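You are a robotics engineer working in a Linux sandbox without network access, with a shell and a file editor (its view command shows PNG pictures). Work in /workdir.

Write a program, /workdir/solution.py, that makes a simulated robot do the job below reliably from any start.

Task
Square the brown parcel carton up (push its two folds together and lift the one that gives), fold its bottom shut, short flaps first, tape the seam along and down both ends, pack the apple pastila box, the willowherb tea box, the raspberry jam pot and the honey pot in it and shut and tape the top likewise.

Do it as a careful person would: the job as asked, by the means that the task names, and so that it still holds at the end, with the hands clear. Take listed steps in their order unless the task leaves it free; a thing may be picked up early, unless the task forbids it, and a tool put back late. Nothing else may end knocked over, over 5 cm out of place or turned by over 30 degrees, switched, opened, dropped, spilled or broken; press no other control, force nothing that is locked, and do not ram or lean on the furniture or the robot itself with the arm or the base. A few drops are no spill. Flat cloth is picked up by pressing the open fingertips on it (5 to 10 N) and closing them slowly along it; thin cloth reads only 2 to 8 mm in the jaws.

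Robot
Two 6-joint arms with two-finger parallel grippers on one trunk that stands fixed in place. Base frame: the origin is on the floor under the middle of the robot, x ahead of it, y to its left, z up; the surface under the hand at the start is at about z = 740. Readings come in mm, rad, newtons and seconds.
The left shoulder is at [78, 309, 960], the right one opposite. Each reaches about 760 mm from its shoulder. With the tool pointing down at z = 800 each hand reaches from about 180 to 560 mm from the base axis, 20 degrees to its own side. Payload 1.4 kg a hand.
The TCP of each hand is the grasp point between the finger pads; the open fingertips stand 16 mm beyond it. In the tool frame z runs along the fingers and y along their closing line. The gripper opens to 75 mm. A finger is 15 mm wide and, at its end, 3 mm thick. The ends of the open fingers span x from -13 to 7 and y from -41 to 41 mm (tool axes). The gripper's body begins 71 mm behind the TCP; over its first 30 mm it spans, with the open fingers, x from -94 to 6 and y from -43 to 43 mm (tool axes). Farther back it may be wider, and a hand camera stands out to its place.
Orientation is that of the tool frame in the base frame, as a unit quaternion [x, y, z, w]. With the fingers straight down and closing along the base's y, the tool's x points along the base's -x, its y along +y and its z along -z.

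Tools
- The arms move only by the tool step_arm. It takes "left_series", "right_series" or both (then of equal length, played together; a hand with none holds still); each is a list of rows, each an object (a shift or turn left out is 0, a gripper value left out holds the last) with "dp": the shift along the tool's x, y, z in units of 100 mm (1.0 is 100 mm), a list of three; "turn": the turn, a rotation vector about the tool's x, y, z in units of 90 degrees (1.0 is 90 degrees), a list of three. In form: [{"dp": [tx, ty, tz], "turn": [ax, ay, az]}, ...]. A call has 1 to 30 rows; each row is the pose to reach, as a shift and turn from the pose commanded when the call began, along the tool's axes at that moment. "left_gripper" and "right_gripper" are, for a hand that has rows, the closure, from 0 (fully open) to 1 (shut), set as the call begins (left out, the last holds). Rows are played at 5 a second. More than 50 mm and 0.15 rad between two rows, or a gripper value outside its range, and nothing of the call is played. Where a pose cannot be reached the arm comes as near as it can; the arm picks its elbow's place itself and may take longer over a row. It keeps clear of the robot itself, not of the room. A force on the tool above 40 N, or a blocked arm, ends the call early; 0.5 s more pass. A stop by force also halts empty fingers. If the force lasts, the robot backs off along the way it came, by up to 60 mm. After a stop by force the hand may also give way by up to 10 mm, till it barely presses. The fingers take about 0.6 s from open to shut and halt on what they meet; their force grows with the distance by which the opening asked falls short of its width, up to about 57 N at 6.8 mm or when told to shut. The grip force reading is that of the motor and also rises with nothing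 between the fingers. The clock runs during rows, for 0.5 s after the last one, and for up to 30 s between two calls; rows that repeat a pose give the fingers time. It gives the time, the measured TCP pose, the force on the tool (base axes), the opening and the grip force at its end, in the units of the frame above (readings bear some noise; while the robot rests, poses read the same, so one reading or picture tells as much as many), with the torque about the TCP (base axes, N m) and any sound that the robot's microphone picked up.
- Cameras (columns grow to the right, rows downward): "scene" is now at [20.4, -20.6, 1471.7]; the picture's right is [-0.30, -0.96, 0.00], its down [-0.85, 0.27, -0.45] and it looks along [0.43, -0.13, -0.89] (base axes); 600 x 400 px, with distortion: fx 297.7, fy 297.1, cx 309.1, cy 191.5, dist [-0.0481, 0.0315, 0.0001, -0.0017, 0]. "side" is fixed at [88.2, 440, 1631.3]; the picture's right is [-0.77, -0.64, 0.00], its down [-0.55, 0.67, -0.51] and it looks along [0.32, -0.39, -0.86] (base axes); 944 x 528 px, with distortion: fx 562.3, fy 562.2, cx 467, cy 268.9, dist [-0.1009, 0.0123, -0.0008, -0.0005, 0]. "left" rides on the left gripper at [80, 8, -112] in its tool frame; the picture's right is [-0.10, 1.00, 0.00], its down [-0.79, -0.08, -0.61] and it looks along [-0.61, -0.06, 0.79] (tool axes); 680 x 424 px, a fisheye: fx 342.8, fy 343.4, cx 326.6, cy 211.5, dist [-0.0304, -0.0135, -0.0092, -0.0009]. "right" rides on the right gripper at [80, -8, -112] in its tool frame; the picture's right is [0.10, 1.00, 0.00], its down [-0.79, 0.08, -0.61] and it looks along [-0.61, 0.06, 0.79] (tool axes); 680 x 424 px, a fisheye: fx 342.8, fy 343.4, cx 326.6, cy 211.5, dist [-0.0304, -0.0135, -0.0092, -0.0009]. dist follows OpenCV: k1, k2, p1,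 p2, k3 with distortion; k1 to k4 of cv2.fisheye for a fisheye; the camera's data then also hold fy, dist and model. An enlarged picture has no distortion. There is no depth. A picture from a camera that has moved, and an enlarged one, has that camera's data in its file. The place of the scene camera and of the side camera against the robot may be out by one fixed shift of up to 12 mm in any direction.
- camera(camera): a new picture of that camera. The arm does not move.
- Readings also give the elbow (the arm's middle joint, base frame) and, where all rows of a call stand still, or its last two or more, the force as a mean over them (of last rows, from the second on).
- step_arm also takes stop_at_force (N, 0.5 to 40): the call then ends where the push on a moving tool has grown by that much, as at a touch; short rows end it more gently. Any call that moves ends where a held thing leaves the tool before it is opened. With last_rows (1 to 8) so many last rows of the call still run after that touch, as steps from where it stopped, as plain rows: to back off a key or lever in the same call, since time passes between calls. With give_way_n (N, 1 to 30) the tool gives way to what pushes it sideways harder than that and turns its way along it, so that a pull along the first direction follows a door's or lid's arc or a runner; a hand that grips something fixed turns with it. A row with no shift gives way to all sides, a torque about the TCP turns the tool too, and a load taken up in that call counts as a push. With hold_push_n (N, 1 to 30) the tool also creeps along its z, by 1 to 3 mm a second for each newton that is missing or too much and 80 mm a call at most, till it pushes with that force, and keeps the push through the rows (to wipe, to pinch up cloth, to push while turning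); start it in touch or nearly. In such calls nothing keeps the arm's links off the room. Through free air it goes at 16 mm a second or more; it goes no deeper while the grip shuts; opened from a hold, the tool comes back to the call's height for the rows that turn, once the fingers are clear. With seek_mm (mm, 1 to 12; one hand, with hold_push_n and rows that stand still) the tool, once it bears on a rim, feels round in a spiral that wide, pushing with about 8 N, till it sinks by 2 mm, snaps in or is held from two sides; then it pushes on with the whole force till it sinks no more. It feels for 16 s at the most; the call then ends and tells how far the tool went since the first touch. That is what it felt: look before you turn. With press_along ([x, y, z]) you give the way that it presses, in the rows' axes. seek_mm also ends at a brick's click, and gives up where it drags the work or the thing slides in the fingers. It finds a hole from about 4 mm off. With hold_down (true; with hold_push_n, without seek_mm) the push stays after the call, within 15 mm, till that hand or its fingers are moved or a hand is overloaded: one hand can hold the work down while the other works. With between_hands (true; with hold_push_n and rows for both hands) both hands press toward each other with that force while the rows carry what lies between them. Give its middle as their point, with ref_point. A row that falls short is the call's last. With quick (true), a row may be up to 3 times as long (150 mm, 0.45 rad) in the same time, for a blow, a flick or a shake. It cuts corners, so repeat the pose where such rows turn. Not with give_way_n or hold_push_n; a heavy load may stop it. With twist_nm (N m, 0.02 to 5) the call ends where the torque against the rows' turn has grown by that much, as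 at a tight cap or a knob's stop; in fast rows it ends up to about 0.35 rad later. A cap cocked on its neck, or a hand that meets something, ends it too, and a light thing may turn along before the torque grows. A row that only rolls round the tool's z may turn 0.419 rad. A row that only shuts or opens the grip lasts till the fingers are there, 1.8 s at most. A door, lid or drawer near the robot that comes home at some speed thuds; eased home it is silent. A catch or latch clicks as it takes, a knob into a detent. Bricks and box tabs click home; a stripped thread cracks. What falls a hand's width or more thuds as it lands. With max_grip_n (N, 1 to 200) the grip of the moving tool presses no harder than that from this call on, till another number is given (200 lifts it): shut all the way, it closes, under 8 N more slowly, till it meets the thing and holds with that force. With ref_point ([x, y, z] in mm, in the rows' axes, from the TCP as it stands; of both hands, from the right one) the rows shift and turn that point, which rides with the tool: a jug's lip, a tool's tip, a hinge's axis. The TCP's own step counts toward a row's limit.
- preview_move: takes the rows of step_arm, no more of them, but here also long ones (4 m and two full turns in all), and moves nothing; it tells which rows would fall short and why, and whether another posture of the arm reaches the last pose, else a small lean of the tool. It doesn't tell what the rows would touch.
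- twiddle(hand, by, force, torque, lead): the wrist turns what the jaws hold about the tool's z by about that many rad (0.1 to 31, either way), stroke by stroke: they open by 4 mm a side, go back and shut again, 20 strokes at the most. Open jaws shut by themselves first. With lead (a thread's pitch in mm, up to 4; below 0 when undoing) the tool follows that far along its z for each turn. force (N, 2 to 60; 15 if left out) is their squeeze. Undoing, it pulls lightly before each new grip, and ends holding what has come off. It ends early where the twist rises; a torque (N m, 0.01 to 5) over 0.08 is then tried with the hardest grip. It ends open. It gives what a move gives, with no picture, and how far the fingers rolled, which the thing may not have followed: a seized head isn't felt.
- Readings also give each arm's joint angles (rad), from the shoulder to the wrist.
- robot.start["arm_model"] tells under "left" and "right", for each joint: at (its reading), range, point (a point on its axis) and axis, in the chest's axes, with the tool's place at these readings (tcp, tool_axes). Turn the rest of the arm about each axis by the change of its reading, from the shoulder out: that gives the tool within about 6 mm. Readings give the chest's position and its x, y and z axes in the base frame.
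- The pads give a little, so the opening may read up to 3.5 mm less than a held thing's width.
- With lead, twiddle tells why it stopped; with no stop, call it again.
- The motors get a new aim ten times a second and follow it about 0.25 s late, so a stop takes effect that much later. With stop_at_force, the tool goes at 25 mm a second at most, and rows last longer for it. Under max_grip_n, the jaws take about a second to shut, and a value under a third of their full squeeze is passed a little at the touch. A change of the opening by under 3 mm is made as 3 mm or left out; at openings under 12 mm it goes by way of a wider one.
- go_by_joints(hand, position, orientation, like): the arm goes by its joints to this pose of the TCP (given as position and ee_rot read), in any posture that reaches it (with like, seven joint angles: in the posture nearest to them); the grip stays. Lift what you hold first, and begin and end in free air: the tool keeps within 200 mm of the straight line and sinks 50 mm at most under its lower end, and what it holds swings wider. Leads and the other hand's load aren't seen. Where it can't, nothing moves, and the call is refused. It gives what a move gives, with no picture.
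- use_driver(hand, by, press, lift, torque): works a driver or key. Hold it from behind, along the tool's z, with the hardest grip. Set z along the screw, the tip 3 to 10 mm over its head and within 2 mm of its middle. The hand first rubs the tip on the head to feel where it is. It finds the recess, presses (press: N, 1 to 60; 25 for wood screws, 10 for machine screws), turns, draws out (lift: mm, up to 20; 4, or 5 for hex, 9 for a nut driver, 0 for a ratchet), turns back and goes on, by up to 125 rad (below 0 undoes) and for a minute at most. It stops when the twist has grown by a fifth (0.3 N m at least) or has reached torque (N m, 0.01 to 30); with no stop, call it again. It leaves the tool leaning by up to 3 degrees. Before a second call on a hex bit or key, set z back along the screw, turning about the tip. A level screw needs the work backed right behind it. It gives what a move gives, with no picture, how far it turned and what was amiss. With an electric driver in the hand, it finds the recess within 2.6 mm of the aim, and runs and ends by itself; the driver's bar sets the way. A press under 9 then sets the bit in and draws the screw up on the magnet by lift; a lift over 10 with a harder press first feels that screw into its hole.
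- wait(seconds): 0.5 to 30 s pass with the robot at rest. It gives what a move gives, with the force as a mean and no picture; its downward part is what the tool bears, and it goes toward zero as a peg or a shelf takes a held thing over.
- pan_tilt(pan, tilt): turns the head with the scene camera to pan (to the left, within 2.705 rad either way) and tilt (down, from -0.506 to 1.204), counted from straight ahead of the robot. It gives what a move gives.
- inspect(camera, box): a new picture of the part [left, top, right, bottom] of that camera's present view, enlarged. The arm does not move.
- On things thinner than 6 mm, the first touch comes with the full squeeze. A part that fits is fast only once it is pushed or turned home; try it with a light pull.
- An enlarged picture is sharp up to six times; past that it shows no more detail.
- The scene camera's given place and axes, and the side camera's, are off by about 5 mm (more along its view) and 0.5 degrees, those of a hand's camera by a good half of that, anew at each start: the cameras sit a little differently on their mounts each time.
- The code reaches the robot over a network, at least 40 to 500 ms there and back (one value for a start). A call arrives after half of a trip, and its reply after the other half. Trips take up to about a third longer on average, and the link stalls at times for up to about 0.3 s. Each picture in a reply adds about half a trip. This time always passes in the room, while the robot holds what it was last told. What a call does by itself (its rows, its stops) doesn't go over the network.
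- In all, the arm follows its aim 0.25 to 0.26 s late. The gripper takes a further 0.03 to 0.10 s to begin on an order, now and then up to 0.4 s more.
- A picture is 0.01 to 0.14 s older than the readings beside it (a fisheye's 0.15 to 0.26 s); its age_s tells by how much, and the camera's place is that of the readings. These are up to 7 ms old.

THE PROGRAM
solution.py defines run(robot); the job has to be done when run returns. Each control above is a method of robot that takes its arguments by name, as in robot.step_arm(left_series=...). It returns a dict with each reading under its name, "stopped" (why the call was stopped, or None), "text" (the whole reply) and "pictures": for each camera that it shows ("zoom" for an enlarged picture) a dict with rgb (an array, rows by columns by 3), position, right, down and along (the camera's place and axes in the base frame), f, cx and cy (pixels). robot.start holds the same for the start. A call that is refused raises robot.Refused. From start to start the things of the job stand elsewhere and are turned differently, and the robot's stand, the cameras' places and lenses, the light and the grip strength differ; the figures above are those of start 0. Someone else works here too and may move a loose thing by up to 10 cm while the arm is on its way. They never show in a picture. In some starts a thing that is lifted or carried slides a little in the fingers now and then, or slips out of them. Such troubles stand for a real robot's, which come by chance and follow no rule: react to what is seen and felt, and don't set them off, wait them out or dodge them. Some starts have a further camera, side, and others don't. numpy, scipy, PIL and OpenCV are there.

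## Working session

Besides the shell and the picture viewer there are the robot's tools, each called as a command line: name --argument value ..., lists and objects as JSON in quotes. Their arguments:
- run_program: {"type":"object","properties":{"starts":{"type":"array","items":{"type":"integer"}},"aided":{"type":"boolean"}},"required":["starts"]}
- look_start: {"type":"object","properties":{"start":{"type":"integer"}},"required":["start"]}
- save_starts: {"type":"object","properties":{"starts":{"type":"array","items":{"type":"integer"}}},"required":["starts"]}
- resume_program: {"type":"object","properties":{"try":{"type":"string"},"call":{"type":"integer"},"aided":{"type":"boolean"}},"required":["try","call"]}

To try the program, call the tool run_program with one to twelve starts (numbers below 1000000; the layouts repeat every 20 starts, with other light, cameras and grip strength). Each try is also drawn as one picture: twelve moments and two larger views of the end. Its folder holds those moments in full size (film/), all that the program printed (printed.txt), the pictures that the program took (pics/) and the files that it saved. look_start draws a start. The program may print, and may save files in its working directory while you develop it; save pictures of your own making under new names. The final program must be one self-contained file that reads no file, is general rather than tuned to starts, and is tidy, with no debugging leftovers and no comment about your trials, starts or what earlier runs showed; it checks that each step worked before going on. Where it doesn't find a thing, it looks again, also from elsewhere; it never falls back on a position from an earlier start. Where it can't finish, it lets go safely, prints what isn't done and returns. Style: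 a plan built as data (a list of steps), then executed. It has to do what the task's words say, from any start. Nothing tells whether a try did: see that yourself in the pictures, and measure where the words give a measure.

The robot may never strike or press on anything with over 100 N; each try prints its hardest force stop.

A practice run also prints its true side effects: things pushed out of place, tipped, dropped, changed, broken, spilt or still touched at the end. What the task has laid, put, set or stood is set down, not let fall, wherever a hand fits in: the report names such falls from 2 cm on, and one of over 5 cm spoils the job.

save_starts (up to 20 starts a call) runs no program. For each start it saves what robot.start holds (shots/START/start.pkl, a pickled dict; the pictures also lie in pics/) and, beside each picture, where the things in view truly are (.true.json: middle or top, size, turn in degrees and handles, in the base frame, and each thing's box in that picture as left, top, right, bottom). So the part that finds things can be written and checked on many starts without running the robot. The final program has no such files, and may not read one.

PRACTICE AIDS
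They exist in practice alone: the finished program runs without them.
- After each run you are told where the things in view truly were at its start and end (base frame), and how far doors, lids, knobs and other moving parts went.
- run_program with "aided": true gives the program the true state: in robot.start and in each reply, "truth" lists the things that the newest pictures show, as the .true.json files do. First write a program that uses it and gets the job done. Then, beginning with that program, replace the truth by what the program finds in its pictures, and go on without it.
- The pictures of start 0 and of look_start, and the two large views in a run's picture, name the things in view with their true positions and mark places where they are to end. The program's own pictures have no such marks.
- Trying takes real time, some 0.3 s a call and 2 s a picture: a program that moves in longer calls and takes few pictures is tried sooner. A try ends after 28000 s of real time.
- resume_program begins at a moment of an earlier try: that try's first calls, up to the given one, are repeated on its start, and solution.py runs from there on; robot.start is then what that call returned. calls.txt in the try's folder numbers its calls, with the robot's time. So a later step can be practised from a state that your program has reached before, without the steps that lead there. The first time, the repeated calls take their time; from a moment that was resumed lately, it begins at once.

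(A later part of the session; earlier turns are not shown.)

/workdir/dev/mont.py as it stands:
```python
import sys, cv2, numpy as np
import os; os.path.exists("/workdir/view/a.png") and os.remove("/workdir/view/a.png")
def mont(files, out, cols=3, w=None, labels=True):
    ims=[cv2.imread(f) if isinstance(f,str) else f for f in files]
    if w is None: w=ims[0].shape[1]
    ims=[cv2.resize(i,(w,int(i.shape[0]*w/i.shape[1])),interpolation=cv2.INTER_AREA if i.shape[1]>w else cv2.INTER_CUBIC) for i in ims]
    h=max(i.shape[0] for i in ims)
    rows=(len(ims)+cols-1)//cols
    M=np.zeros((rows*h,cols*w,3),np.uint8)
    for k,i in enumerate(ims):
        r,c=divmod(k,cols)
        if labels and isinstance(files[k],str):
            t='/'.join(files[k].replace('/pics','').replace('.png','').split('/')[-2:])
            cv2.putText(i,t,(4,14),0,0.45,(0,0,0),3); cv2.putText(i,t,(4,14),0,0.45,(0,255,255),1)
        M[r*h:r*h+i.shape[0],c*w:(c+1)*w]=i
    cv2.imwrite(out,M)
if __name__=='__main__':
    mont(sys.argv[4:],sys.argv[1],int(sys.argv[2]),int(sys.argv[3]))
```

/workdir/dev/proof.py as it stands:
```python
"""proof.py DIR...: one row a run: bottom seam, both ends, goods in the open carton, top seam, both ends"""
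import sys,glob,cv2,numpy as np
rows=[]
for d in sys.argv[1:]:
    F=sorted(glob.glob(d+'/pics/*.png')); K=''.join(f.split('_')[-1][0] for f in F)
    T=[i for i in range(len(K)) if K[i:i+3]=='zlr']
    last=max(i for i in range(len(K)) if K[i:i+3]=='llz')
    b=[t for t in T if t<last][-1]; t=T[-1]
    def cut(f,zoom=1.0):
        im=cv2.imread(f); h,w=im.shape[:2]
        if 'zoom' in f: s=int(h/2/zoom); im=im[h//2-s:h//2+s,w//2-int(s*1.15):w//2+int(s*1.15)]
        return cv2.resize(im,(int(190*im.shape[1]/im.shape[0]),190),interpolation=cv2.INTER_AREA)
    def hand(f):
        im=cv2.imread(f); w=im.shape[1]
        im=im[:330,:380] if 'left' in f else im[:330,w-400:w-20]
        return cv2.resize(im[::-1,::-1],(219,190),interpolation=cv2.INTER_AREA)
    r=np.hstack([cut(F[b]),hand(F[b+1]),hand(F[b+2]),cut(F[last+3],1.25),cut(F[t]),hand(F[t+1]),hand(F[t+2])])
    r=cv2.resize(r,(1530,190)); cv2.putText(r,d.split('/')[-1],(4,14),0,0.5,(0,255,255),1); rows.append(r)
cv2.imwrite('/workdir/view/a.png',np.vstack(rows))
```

View /workdir/view/a.png

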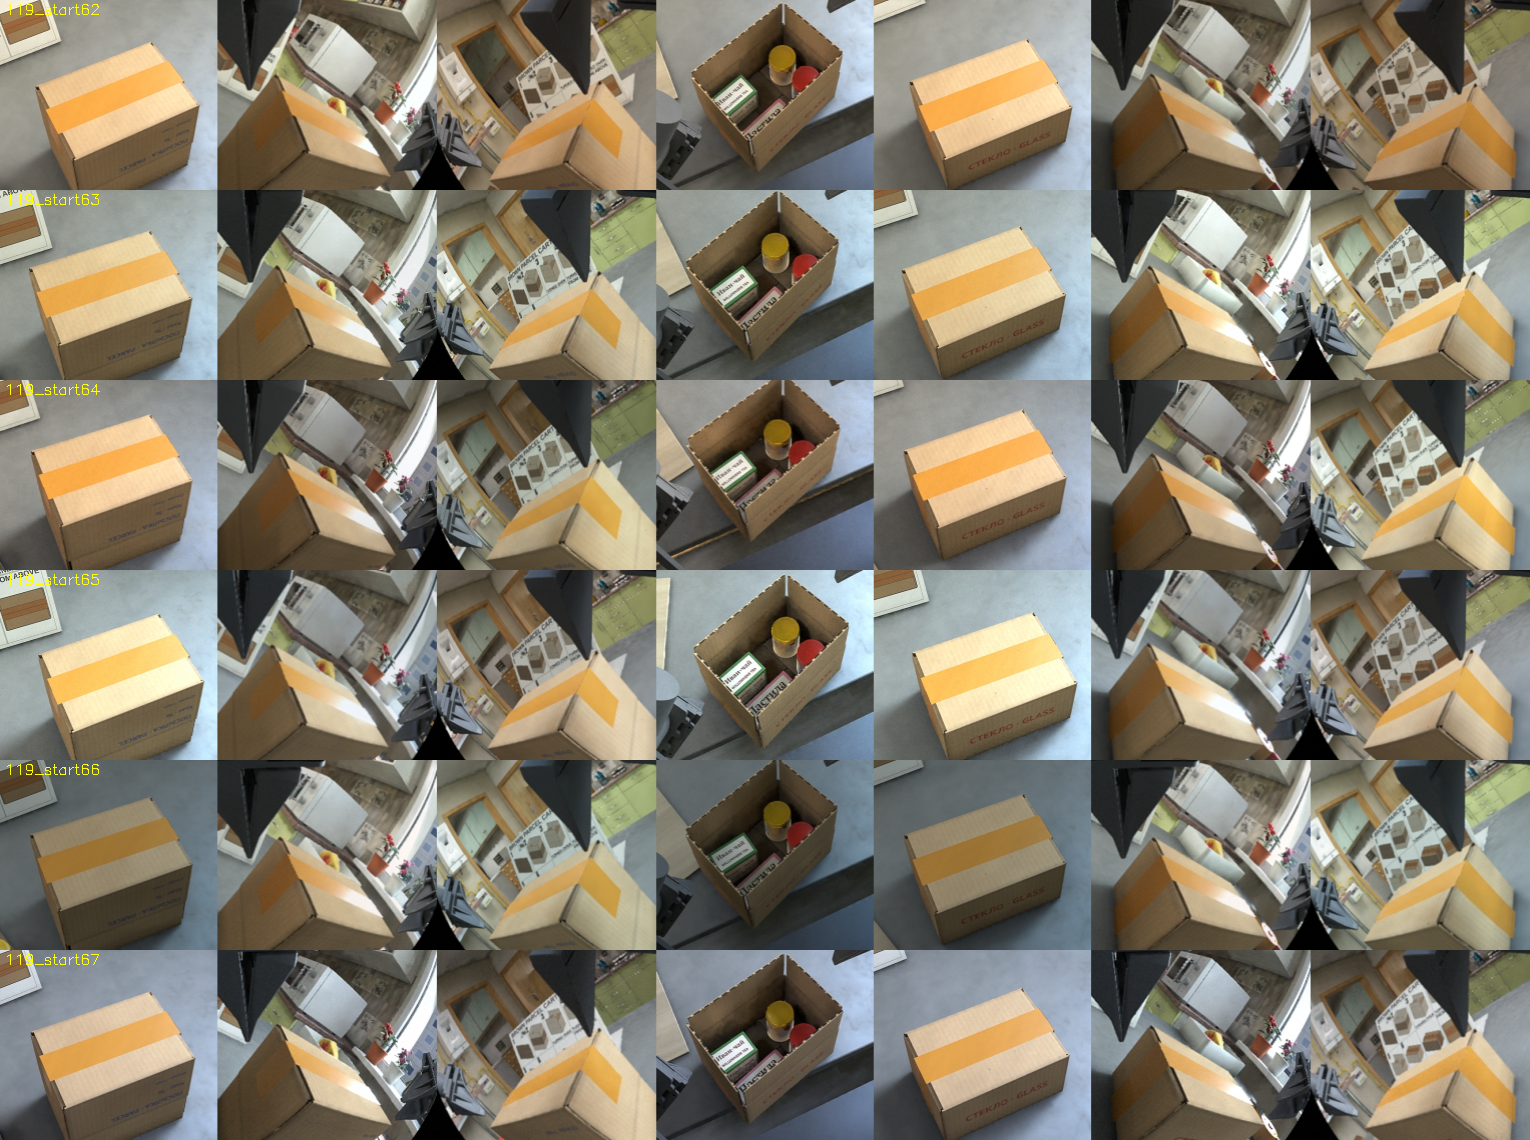

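run_program --starts '[68,69,70,71,72,73]'

```text
start 68: the program ran to its end; ended at 1067 s after 450 calls; force stops 0; side effects: none; picture: runs/120_start68/film.png
truly, at the start (base frame, mm): brown parcel carton middle [439.0, -143.0, 742.0], turned -103.0 degrees; apple pastila box middle [503.0, 124.0, 765.0], turned -88.0 degrees; brown parcel carton inside top [395.0, -133.0, 813.0], turned -103.0 degrees; willowherb tea box middle [587.0, 127.0, 783.0], turned -88.0 degrees; raspberry jam pot middle [413.0, 165.0, 785.0], turned -88.0 degrees; honey pot middle [417.0, 77.0, 785.0], turned -88.0 degrees; brown parcel carton back bottom flap middle [323.0, -260.0, 751.0], turned to 0.0 degrees (shut 90.0, open 0.0); brown parcel carton front bottom flap middle [355.0, -123.0, 742.0], turned to 0.0 degrees (shut 90.0, open 0.0); brown parcel carton left bottom flap middle [365.0, -95.0, 748.0], turned to 0.0 degrees (shut 90.0, open 0.0); parcel goods board middle [495.0, 124.0, 744.0], turned -88.0 degrees; brown parcel carton right bottom flap middle [320.0, -290.0, 744.0], turned to -0.0 degrees (shut 90.0, open 0.0); brown parcel carton back wall middle [407.0, -279.0, 751.0], turned to 178.0 degrees (shut 90.0, open 0.0); brown parcel carton left wall middle [445.0, -114.0, 748.0], turned to 2.0 degrees (shut 90.0, open 0.0); brown parcel carton right wall middle [400.0, -309.0, 744.0], turned to 2.0 degrees (shut 90.0, open 0.0); brown parcel carton left top flap middle [526.0, -132.0, 748.0], turned to 0.0 degrees (shut 90.0, open 0.0); brown parcel carton back top flap middle [491.0, -299.0, 751.0], turned to 0.0 degrees (shut 90.0, open 0.0)
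truly, at the end (base frame, mm): brown parcel carton middle [506.0, -178.0, 792.0], turned -88.0 degrees; apple pastila box middle [401.0, -138.0, 765.0], turned -89.0 degrees; brown parcel carton inside top [434.0, -181.0, 748.0], turned -88.0 degrees; willowherb tea box middle [465.0, -129.0, 782.0], turned -95.0 degrees; honey pot middle [472.0, -236.0, 784.0], turned 117.0 degrees; radio tuning knob middle [392.0, -802.0, 946.0], turned to 0.0 degrees (shut 0.0, open 270.0); radio volume knob middle [438.0, -802.0, 946.0], turned to 0.0 degrees (shut 0.0, open 270.0); red tape gun middle [448.0, -546.0, 769.0], turned -1.0 degrees; radio middle [490.0, -854.0, 986.0], turned -180.0 degrees; brown parcel carton right wall middle [438.0, -283.0, 792.0], turned to 89.7 degrees (shut 90.0, open 0.0); brown parcel carton right top flap middle [437.0, -247.0, 839.0], turned to 90.0 degrees (shut 90.0, open 0.0)
truly, parts that move: brown parcel carton back bottom flap turns from 90 (shut) to 0 (open) degrees: 0 at the start, -3.5 to 90.3 on the way, 90 at the end; brown parcel carton front bottom flap turns from 90 (shut) to 0 (open) degrees: 0 at the start, -0.1 to 90.3 on the way, 90 at the end; brown parcel carton left bottom flap turns from 90 (shut) to 0 (open) degrees: 0 at the start, -0.8 to 105.4 on the way, 89.7 at the end; brown parcel carton right bottom flap turns from 90 (shut) to 0 (open) degrees: -0 at the start, -0 to 107.8 on the way, 89.7 at the end; brown parcel carton back wall turns from 90 (shut) to 0 (open) degrees: 178 at the start, 45 to 178 on the way, 90.3 at the end; brown parcel carton left wall turns from 90 (shut) to 0 (open) degrees: 2 at the start, 2 to 135 on the way, 89.7 at the end; brown parcel carton right wall turns from 90 (shut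) to 0 (open) degrees: 2 at the start, 2 to 135 on the way, 89.7 at the end; brown parcel carton left top flap turns from 90 (shut) to 0 (open) degrees: 0 at the start, 0 to 104.9 on the way, 90 at the end
The carton is packed, shut and taped.

start 69: the program ran to its end; ended at 999 s after 476 calls; force stops 0; side effects: none; picture: runs/120_start69/film.png
truly, at the start (base frame, mm): brown parcel carton middle [420.0, -141.0, 742.0], turned -66.0 degrees; apple pastila box middle [512.0, 134.0, 765.0], turned -94.0 degrees; brown parcel carton inside top [379.0, -159.0, 813.0], turned -66.0 degrees; willowherb tea box middle [596.0, 129.0, 783.0], turned -94.0 degrees; raspberry jam pot middle [427.0, 184.0, 785.0], turned -94.0 degrees; honey pot middle [422.0, 96.0, 785.0], turned -94.0 degrees; brown parcel carton left bottom flap middle [332.0, -146.0, 748.0], turned to 0.0 degrees (shut 90.0, open 0.0); brown parcel carton front bottom flap middle [341.0, -176.0, 742.0], turned to 0.0 degrees (shut 90.0, open 0.0); brown parcel carton left wall middle [408.0, -113.0, 748.0], turned to 2.0 degrees (shut 90.0, open 0.0); brown parcel carton left top flap middle [483.0, -80.0, 748.0], turned to 0.0 degrees (shut 90.0, open 0.0); brown parcel carton front top flap middle [499.0, -106.0, 742.0], turned to 0.0 degrees (shut 90.0, open 0.0); brown parcel carton back bottom flap middle [397.0, -304.0, 751.0], turned to 0.0 degrees (shut 90.0, open 0.0); brown parcel carton back wall middle [476.0, -269.0, 751.0], turned to 178.0 degrees (shut 90.0, open 0.0); brown parcel carton back top flap middle [555.0, -234.0, 751.0], turned to 0.0 degrees (shut 90.0, open 0.0); parcel goods board middle [504.0, 135.0, 744.0], turned -94.0 degrees
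truly, at the end (base frame, mm): brown parcel carton middle [509.0, -182.0, 792.0], turned -90.0 degrees; apple pastila box middle [403.0, -138.0, 765.0], turned -90.0 degrees; brown parcel carton inside top [437.0, -183.0, 748.0], turned -90.0 degrees; willowherb tea box middle [463.0, -126.0, 782.0], turned -94.0 degrees; raspberry jam pot middle [403.0, -240.0, 784.0], turned -78.0 degrees; honey pot middle [470.0, -237.0, 784.0], turned 102.0 degrees; radio tuning knob middle [392.0, -802.0, 946.0], turned to 0.0 degrees (shut 0.0, open 270.0); radio volume knob middle [438.0, -802.0, 946.0], turned to 0.0 degrees (shut 0.0, open 270.0); red tape gun middle [454.0, -573.0, 769.0], turned 4.0 degrees; radio middle [490.0, -854.0, 986.0], turned -180.0 degrees; brown parcel carton right wall middle [437.0, -284.0, 792.0], turned to 89.9 degrees (shut 90.0, open 0.0); brown parcel carton right top flap middle [437.0, -249.0, 839.0], turned to 90.0 degrees (shut 90.0, open 0.0)
truly, parts that move: brown parcel carton left bottom flap turns from 90 (shut) to 0 (open) degrees: 0 at the start, -1 to 102.2 on the way, 89.7 at the end; brown parcel carton front bottom flap turns from 90 (shut) to 0 (open) degrees: 0 at the start, -0.1 to 90.3 on the way, 90 at the end; brown parcel carton left wall turns from 90 (shut) to 0 (open) degrees: 2 at the start, 2 to 135 on the way, 89.9 at the end; brown parcel carton left top flap turns from 90 (shut) to 0 (open) degrees: 0 at the start, -0.4 to 104.7 on the way, 90 at the end; brown parcel carton front top flap turns from 90 (shut) to 0 (open) degrees: 0 at the start, -2.3 to 90.3 on the way, 90.3 at the end; brown parcel carton back bottom flap turns from 90 (shut) to 0 (open) degrees: 0 at the start, -4.4 to 90.3 on the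 way, 90 at the end; brown parcel carton back wall turns from 90 (shut) to 0 (open) degrees: 178 at the start, 45 to 178 on the way, 90.1 at the end; brown parcel carton back top flap turns from 90 (shut) to 0 (open) degrees: 0 at the start, -0.2 to 90.3 on the way, 90.3 at the end
pack the apple pastila box: a move was stopped (stopped in row 6 (left hand): the held thing left the tool; the commanded pose is now the measured one)
The carton is packed, shut and taped.

start 70: the program ran to its end; ended at 943 s after 448 calls; force stops 0; side effects: none; picture: runs/120_start70/film.png
truly, at the start (base frame, mm): brown parcel carton middle [439.0, -137.0, 742.0], turned -79.0 degrees; apple pastila box middle [507.0, 97.0, 765.0], turned -80.0 degrees; brown parcel carton inside top [396.0, -146.0, 813.0], turned -79.0 degrees; willowherb tea box middle [590.0, 111.0, 783.0], turned -80.0 degrees; raspberry jam pot middle [413.0, 125.0, 785.0], turned -80.0 degrees; honey pot middle [428.0, 39.0, 785.0], turned -80.0 degrees; brown parcel carton front bottom flap middle [355.0, -154.0, 742.0], turned to 0.0 degrees (shut 90.0, open 0.0); brown parcel carton left bottom flap middle [353.0, -124.0, 748.0], turned to 0.0 degrees (shut 90.0, open 0.0); brown parcel carton back bottom flap middle [382.0, -291.0, 751.0], turned to 0.0 degrees (shut 90.0, open 0.0); brown parcel carton left wall middle [434.0, -107.0, 748.0], turned to 2.0 degrees (shut 90.0, open 0.0); brown parcel carton back wall middle [467.0, -274.0, 751.0], turned to 178.0 degrees (shut 90.0, open 0.0); parcel goods board middle [500.0, 95.0, 744.0], turned -80.0 degrees; brown parcel carton left top flap middle [514.0, -91.0, 748.0], turned to 0.0 degrees (shut 90.0, open 0.0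); brown parcel carton front top flap middle [524.0, -120.0, 742.0], turned to 0.0 degrees (shut 90.0, open 0.0); brown parcel carton back top flap middle [551.0, -257.0, 751.0], turned to 0.0 degrees (shut 90.0, open 0.0); red tape gun middle [475.0, -558.0, 769.0], turned 8.0 degrees
truly, at the end (base frame, mm): brown parcel carton middle [512.0, -183.0, 792.0], turned -89.0 degrees; apple pastila box middle [405.0, -140.0, 765.0], turned -90.0 degrees; brown parcel carton inside top [440.0, -184.0, 748.0], turned -89.0 degrees; willowherb tea box middle [466.0, -124.0, 782.0], turned -95.0 degrees; raspberry jam pot middle [411.0, -241.0, 784.0], turned -57.0 degrees; honey pot middle [471.0, -239.0, 784.0], turned 124.0 degrees; radio tuning knob middle [391.0, -803.0, 946.0], turned to 0.0 degrees (shut 0.0, open 270.0); radio volume knob middle [438.0, -803.0, 946.0], turned to 0.0 degrees (shut 0.0, open 270.0); red tape gun middle [474.0, -561.0, 769.0], turned 8.0 degrees; radio middle [490.0, -854.0, 986.0], turned 180.0 degrees; brown parcel carton right wall middle [441.0, -286.0, 792.0], turned to 89.9 degrees (shut 90.0, open 0.0); brown parcel carton right top flap middle [441.0, -250.0, 839.0], turned to 90.0 degrees (shut 90.0, open 0.0)
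truly, parts that move: brown parcel carton front bottom flap turns from 90 (shut) to 0 (open) degrees: 0 at the start, -0.4 to 90.3 on the way, 90 at the end; brown parcel carton left bottom flap turns from 90 (shut) to 0 (open) degrees: 0 at the start, -1.1 to 103.9 on the way, 89.7 at the end; brown parcel carton back bottom flap turns from 90 (shut) to 0 (open) degrees: 0 at the start, -3.8 to 90.3 on the way, 90 at the end; brown parcel carton left wall turns from 90 (shut) to 0 (open) degrees: 2 at the start, 2 to 135 on the way, 89.9 at the end; brown parcel carton back wall turns from 90 (shut) to 0 (open) degrees: 178 at the start, 45 to 178 on the way, 90.1 at the end; brown parcel carton left top flap turns from 90 (shut) to 0 (open) degrees: 0 at the start, -0.1 to 104.9 on the way, 90 at the end; brown parcel carton front top flap turns from 90 (shut) to 0 (open) degrees: 0 at the start, -2.3 to 90.3 on the way, 90.3 at the end; brown parcel carton back top flap turns from 90 (shut) to 0 (open) degrees: 0 at the start, -1.4 to 90.3 on the way, 90.3 at the end
The carton is packed, shut and taped.

start 71: the program ran to its end; ended at 1075 s after 459 calls; force stops 0; side effects: none; picture: runs/120_start71/film.png
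truly, at the start (base frame, mm): brown parcel carton middle [467.0, -142.0, 742.0], turned -90.0 degrees; apple pastila box middle [506.0, 104.0, 765.0], turned -118.0 degrees; brown parcel carton inside top [423.0, -142.0, 813.0], turned -90.0 degrees; willowherb tea box middle [580.0, 65.0, 783.0], turned -118.0 degrees; raspberry jam pot middle [449.0, 184.0, 785.0], turned -118.0 degrees; honey pot middle [408.0, 107.0, 785.0], turned -118.0 degrees; brown parcel carton front bottom flap middle [381.0, -142.0, 742.0], turned to 0.0 degrees (shut 90.0, open 0.0); brown parcel carton left bottom flap middle [385.0, -112.0, 748.0], turned to 0.0 degrees (shut 90.0, open 0.0); brown parcel carton back bottom flap middle [381.0, -282.0, 751.0], turned to 0.0 degrees (shut 90.0, open 0.0); brown parcel carton right bottom flap middle [385.0, -312.0, 744.0], turned to -0.0 degrees (shut 90.0, open 0.0); brown parcel carton left wall middle [467.0, -111.0, 748.0], turned to 2.0 degrees (shut 90.0, open 0.0); brown parcel carton back wall middle [467.0, -281.0, 751.0], turned to 178.0 degrees (shut 90.0, open 0.0); brown parcel carton right wall middle [467.0, -312.0, 744.0], turned to 2.0 degrees (shut 90.0, open 0.0); brown parcel carton left top flap middle [550.0, -111.0, 748.0], turned to 0.0 degrees (shut 90.0, open 0.0); brown parcel carton front top flap middle [554.0, -141.0, 742.0], turned to 0.0 degrees (shut 90.0, open 0.0); brown parcel carton back top flap middle [554.0, -281.0, 751.0], turned to 0.0 degrees (shut 90.0, open 0.0)
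truly, at the end (base frame, mm): brown parcel carton middle [515.0, -186.0, 792.0], turned -93.0 degrees; apple pastila box middle [415.0, -136.0, 765.0], turned -94.0 degrees; brown parcel carton inside top [443.0, -182.0, 748.0], turned -93.0 degrees; willowherb tea box middle [479.0, -133.0, 782.0], turned -92.0 degrees; raspberry jam pot middle [404.0, -240.0, 784.0], turned -104.0 degrees; radio tuning knob middle [391.0, -803.0, 946.0], turned to 0.0 degrees (shut 0.0, open 270.0); radio volume knob middle [438.0, -803.0, 946.0], turned to 0.0 degrees (shut 0.0, open 270.0); red tape gun middle [472.0, -584.0, 769.0], turned -3.0 degrees; radio middle [490.0, -854.0, 986.0], turned 180.0 degrees; brown parcel carton right wall middle [437.0, -283.0, 792.0], turned to 89.9 degrees (shut 90.0, open 0.0); brown parcel carton right top flap middle [439.0, -248.0, 839.0], turned to 90.0 degrees (shut 90.0, open 0.0)
truly, parts that move: brown parcel carton front bottom flap turns from 90 (shut) to 0 (open) degrees: 0 at the start, -1.5 to 90.3 on the way, 90 at the end; brown parcel carton left bottom flap turns from 90 (shut) to 0 (open) degrees: 0 at the start, -0.8 to 104.8 on the way, 89.7 at the end; brown parcel carton back bottom flap turns from 90 (shut) to 0 (open) degrees: 0 at the start, -5.3 to 90.3 on the way, 90 at the end; brown parcel carton right bottom flap turns from 90 (shut) to 0 (open) degrees: -0 at the start, -0 to 110.6 on the way, 89.7 at the end; brown parcel carton left wall turns from 90 (shut) to 0 (open) degrees: 2 at the start, 2 to 135 on the way, 89.9 at the end; brown parcel carton back wall turns from 90 (shut) to 0 (open) degrees: 178 at the start, 45 to 178 on the way, 90.1 at the end; brown parcel carton right wall turns from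 90 (shut) to 0 (open) degrees: 2 at the start, 2 to 135 on the way, 89.9 at the end; brown parcel carton left top flap turns from 90 (shut) to 0 (open) degrees: 0 at the start, -0.4 to 106 on the way, 90 at the end
The carton is packed, shut and taped.

start 72: the program ran to its end; ended at 1059 s after 437 calls; force stops 0; side effects: none; picture: runs/120_start72/film.png
truly, at the start (base frame, mm): brown parcel carton middle [465.0, -168.0, 742.0], turned -107.0 degrees; apple pastila box middle [497.0, 122.0, 765.0], turned -86.0 degrees; brown parcel carton inside top [423.0, -155.0, 813.0], turned -107.0 degrees; willowherb tea box middle [581.0, 128.0, 783.0], turned -86.0 degrees; raspberry jam pot middle [406.0, 160.0, 785.0], turned -86.0 degrees; honey pot middle [412.0, 72.0, 785.0], turned -86.0 degrees; brown parcel carton back bottom flap middle [342.0, -276.0, 751.0], turned to 0.0 degrees (shut 90.0, open 0.0); brown parcel carton front bottom flap middle [383.0, -142.0, 742.0], turned to 0.0 degrees (shut 90.0, open 0.0); brown parcel carton right bottom flap middle [337.0, -306.0, 744.0], turned to -0.0 degrees (shut 90.0, open 0.0); brown parcel carton left bottom flap middle [395.0, -115.0, 748.0], turned to 0.0 degrees (shut 90.0, open 0.0); brown parcel carton back wall middle [424.0, -301.0, 751.0], turned to 178.0 degrees (shut 90.0, open 0.0); brown parcel carton left wall middle [474.0, -139.0, 748.0], turned to 2.0 degrees (shut 90.0, open 0.0); brown parcel carton back top flap middle [507.0, -327.0, 751.0], turned to 0.0 degrees (shut 90.0, open 0.0); brown parcel carton front top flap middle [548.0, -193.0, 742.0], turned to 0.0 degrees (shut 90.0, open 0.0); brown parcel carton left top flap middle [553.0, -163.0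, 748.0], turned to 0.0 degrees (shut 90.0, open 0.0); parcel goods board middle [489.0, 122.0, 744.0], turned -86.0 degrees
truly, at the end (base frame, mm): brown parcel carton middle [509.0, -183.0, 792.0], turned -90.0 degrees; apple pastila box middle [403.0, -139.0, 765.0], turned -90.0 degrees; brown parcel carton inside top [437.0, -183.0, 748.0], turned -90.0 degrees; willowherb tea box middle [465.0, -126.0, 782.0], turned -90.0 degrees; raspberry jam pot middle [404.0, -240.0, 784.0], turned -63.0 degrees; honey pot middle [468.0, -240.0, 784.0], turned 114.0 degrees; radio tuning knob middle [391.0, -803.0, 946.0], turned to 0.0 degrees (shut 0.0, open 270.0); radio volume knob middle [438.0, -803.0, 946.0], turned to 0.0 degrees (shut 0.0, open 270.0); red tape gun middle [491.0, -564.0, 769.0], turned 5.0 degrees; radio middle [490.0, -854.0, 986.0], turned 180.0 degrees; brown parcel carton right wall middle [437.0, -285.0, 792.0], turned to 89.9 degrees (shut 90.0, open 0.0); brown parcel carton right top flap middle [437.0, -249.0, 839.0], turned to 90.0 degrees (shut 90.0, open 0.0)
truly, parts that move: brown parcel carton back bottom flap turns from 90 (shut) to 0 (open) degrees: 0 at the start, -3.9 to 90.3 on the way, 90 at the end; brown parcel carton front bottom flap turns from 90 (shut) to 0 (open) degrees: 0 at the start, -0.1 to 90.3 on the way, 90 at the end; brown parcel carton right bottom flap turns from 90 (shut) to 0 (open) degrees: -0 at the start, -0 to 108.8 on the way, 89.7 at the end; brown parcel carton left bottom flap turns from 90 (shut) to 0 (open) degrees: 0 at the start, -1.1 to 105.7 on the way, 89.7 at the end; brown parcel carton back wall turns from 90 (shut) to 0 (open) degrees: 178 at the start, 45 to 178 on the way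, 90.1 at the end; brown parcel carton left wall turns from 90 (shut) to 0 (open) degrees: 2 at the start, 2 to 135 on the way, 89.9 at the end; brown parcel carton back top flap turns from 90 (shut) to 0 (open) degrees: 0 at the start, -1.4 to 90.3 on the way, 90.3 at the end; brown parcel carton front top flap turns from 90 (shut) to 0 (open) degrees: 0 at the start, -1.4 to 90.3 on the way, 90.3 at the end
The carton is packed, shut and taped.

start 73: the program ran to its end; ended at 940 s after 467 calls; force stops 0; side effects: none; picture: runs/120_start73/film.png
truly, at the start (base frame, mm): brown parcel carton middle [415.0, -167.0, 742.0], turned -106.0 degrees; apple pastila box middle [527.0, 127.0, 765.0], turned -81.0 degrees; brown parcel carton inside top [372.0, -155.0, 813.0], turned -106.0 degrees; willowherb tea box middle [609.0, 141.0, 783.0], turned -81.0 degrees; raspberry jam pot middle [433.0, 156.0, 785.0], turned -81.0 degrees; honey pot middle [447.0, 69.0, 785.0], turned -81.0 degrees; brown parcel carton back bottom flap middle [293.0, -278.0, 751.0], turned to 0.0 degrees (shut 90.0, open 0.0); brown parcel carton front bottom flap middle [332.0, -143.0, 742.0], turned to 0.0 degrees (shut 90.0, open 0.0); brown parcel carton left bottom flap middle [344.0, -116.0, 748.0], turned to 0.0 degrees (shut 90.0, open 0.0); brown parcel carton back wall middle [376.0, -302.0, 751.0], turned to 178.0 degrees (shut 90.0, open 0.0); brown parcel carton left wall middle [423.0, -138.0, 748.0], turned to 2.0 degrees (shut 90.0, open 0.0); brown parcel carton right bottom flap middle [289.0, -308.0, 744.0], turned to -0.0 degrees (shut 90.0, open 0.0); brown parcel carton back top flap middle [459.0, -325.0, 751.0], turned to 0.0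 degrees (shut 90.0, open 0.0); brown parcel carton front top flap middle [498.0, -191.0, 742.0], turned to 0.0 degrees (shut 90.0, open 0.0); brown parcel carton left top flap middle [502.0, -161.0, 748.0], turned to 0.0 degrees (shut 90.0, open 0.0); red tape gun middle [444.0, -558.0, 769.0], turned -13.0 degrees
truly, at the end (base frame, mm): brown parcel carton middle [511.0, -187.0, 792.0], turned -95.0 degrees; apple pastila box middle [410.0, -135.0, 765.0], turned -97.0 degrees; brown parcel carton inside top [439.0, -181.0, 748.0], turned -95.0 degrees; willowherb tea box middle [470.0, -124.0, 782.0], turned -102.0 degrees; raspberry jam pot middle [404.0, -240.0, 784.0], turned -63.0 degrees; honey pot middle [470.0, -241.0, 784.0], turned 117.0 degrees; radio tuning knob middle [391.0, -803.0, 946.0], turned to 0.0 degrees (shut 0.0, open 270.0); radio volume knob middle [438.0, -803.0, 946.0], turned to 0.0 degrees (shut 0.0, open 270.0); red tape gun middle [444.0, -558.0, 769.0], turned -13.0 degrees; brown parcel carton right wall middle [431.0, -283.0, 792.0], turned to 89.8 degrees (shut 90.0, open 0.0); radio middle [490.0, -854.0, 986.0], turned 180.0 degrees; brown parcel carton right top flap middle [434.0, -247.0, 839.0], turned to 90.0 degrees (shut 90.0, open 0.0)
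truly, parts that move: brown parcel carton back bottom flap turns from 90 (shut) to 0 (open) degrees: 0 at the start, -4.9 to 90.3 on the way, 90 at the end; brown parcel carton front bottom flap turns from 90 (shut) to 0 (open) degrees: 0 at the start, 0 to 90.3 on the way, 90 at the end; brown parcel carton left bottom flap turns from 90 (shut) to 0 (open) degrees: 0 at the start, -0.7 to 103.1 on the way, 89.7 at the end; brown parcel carton back wall turns from 90 (shut) to 0 (open) degrees: 178 at the start, 45 to 178 on the way, 90.2 at the end; brown parcel carton left wall turns from 90 (shut) to 0 (open) degrees: 2 at the start, 2 to 135 on the way, 89.8 at the end; brown parcel carton right bottom flap turns from 90 (shut) to 0 (open) degrees: -0 at the start, -0 to 110.3 on the way, 89.7 at the end; brown parcel carton back top flap turns from 90 (shut) to 0 (open) degrees: 0 at the start, -0.3 to 90.3 on the way, 90.3 at the end; brown parcel carton front top flap turns from 90 (shut) to 0 (open) degrees: 0 at the start, -2.9 to 90.3 on the way, 90.3 at the end
The carton is packed, shut and taped.
```

```bash
cd /workdir && python3 dev/proof.py runs/120_start*; ls runs/120_start69/pics | grep png | tr '\n' ' ' | cut -c600-1300; echo; ls runs/119_start64/pics | grep png | tr '\n' ' ' | cut -c450-1000
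```

```text
01_zoom.png 238_zoom.png 239_zoom.png 242_left.png 243_right.png 245_zoom.png 255_zoom.png 259_zoom.png 268_zoom.png 270_zoom.png 273_left.png 276_left.png 287_zoom.png 288_zoom.png 291_left.png 293_left.png 298_zoom.png 309_zoom.png 311_left.png 313_left.png 318_zoom.png 329_zoom.png 331_left.png 333_left.png 338_zoom.png 350_zoom.png 352_left.png 354_left.png 360_zoom.png 371_zoom.png 386_zoom.png 389_zoom.png 397_zoom.png 408_zoom.png 411_zoom.png 426_zoom.png 439_zoom.png 441_zoom.png 452_zoom.png 454_zoom.png 456_zoom.png 460_right.png 464_right.png 466_zoom.png 472_zoom.png 508_zoom.png 509_zoom.png 511_left.png 512_right.png 514_zoom.png 516_zoom.png 527_zoom.png 

png 129_zoom.png 138_zoom.png 148_zoom.png 153_zoom.png 169_zoom.png 185_zoom.png 187_zoom.png 196_zoom.png 198_zoom.png 200_zoom.png 204_right.png 213_zoom.png 214_zoom.png 220_zoom.png 227_zoom.png 233_zoom.png 236_zoom.png 248_zoom.png 251_zoom.png 255_right.png 258_right.png 260_zoom.png 267_zoom.png 303_zoom.png 304_zoom.png 307_left.png 308_right.png 310_zoom.png 320_zoom.png 323_zoom.png 333_zoom.png 335_zoom.png 337_left.png 340_left.png 346_zoom.png 356_zoom.png 358_left.png 361_left.png 367_zoom.png 378_zoom.png 380_left.png 382_left.p
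```

View /workdir/view/a.png

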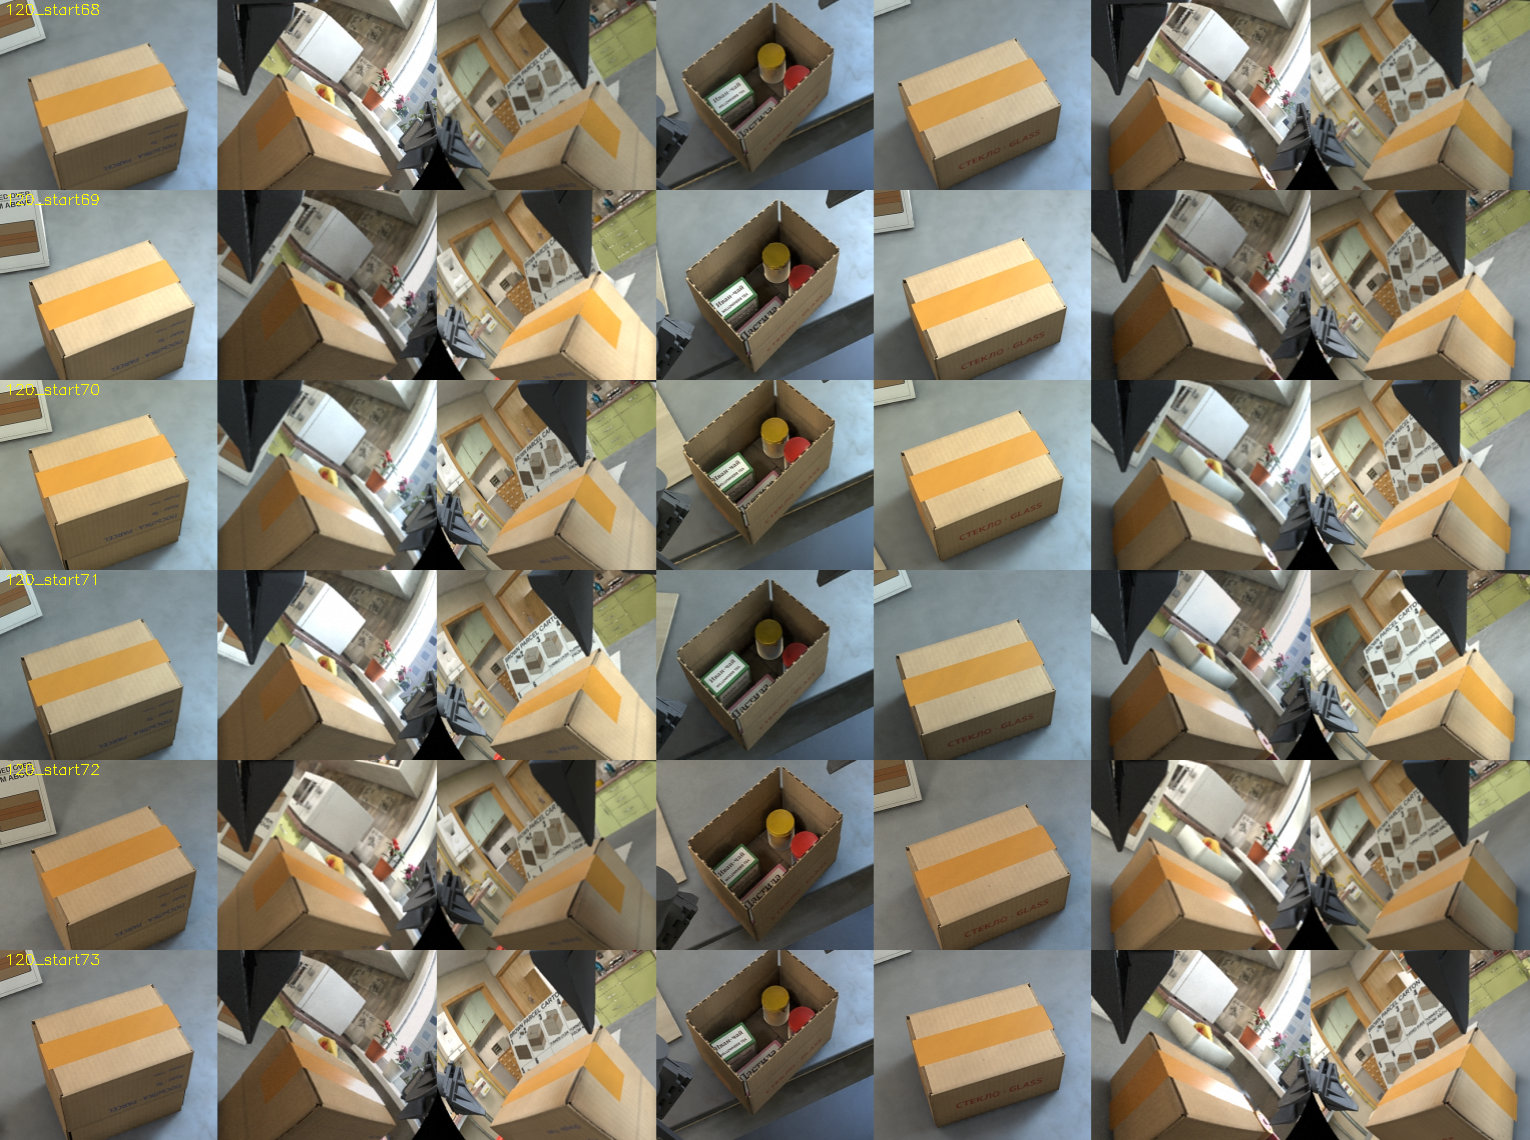

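```bash
cd /workdir && A=runs/119_start64/pics; B=runs/120_start69/pics; python3 dev/mont.py view/a.png 3 420 $A/200_zoom.png $A/214_zoom.png $A/248_zoom.png $B/270_zoom.png $B/276_left.png $B/288_zoom.png
```

```text
(no output)
```

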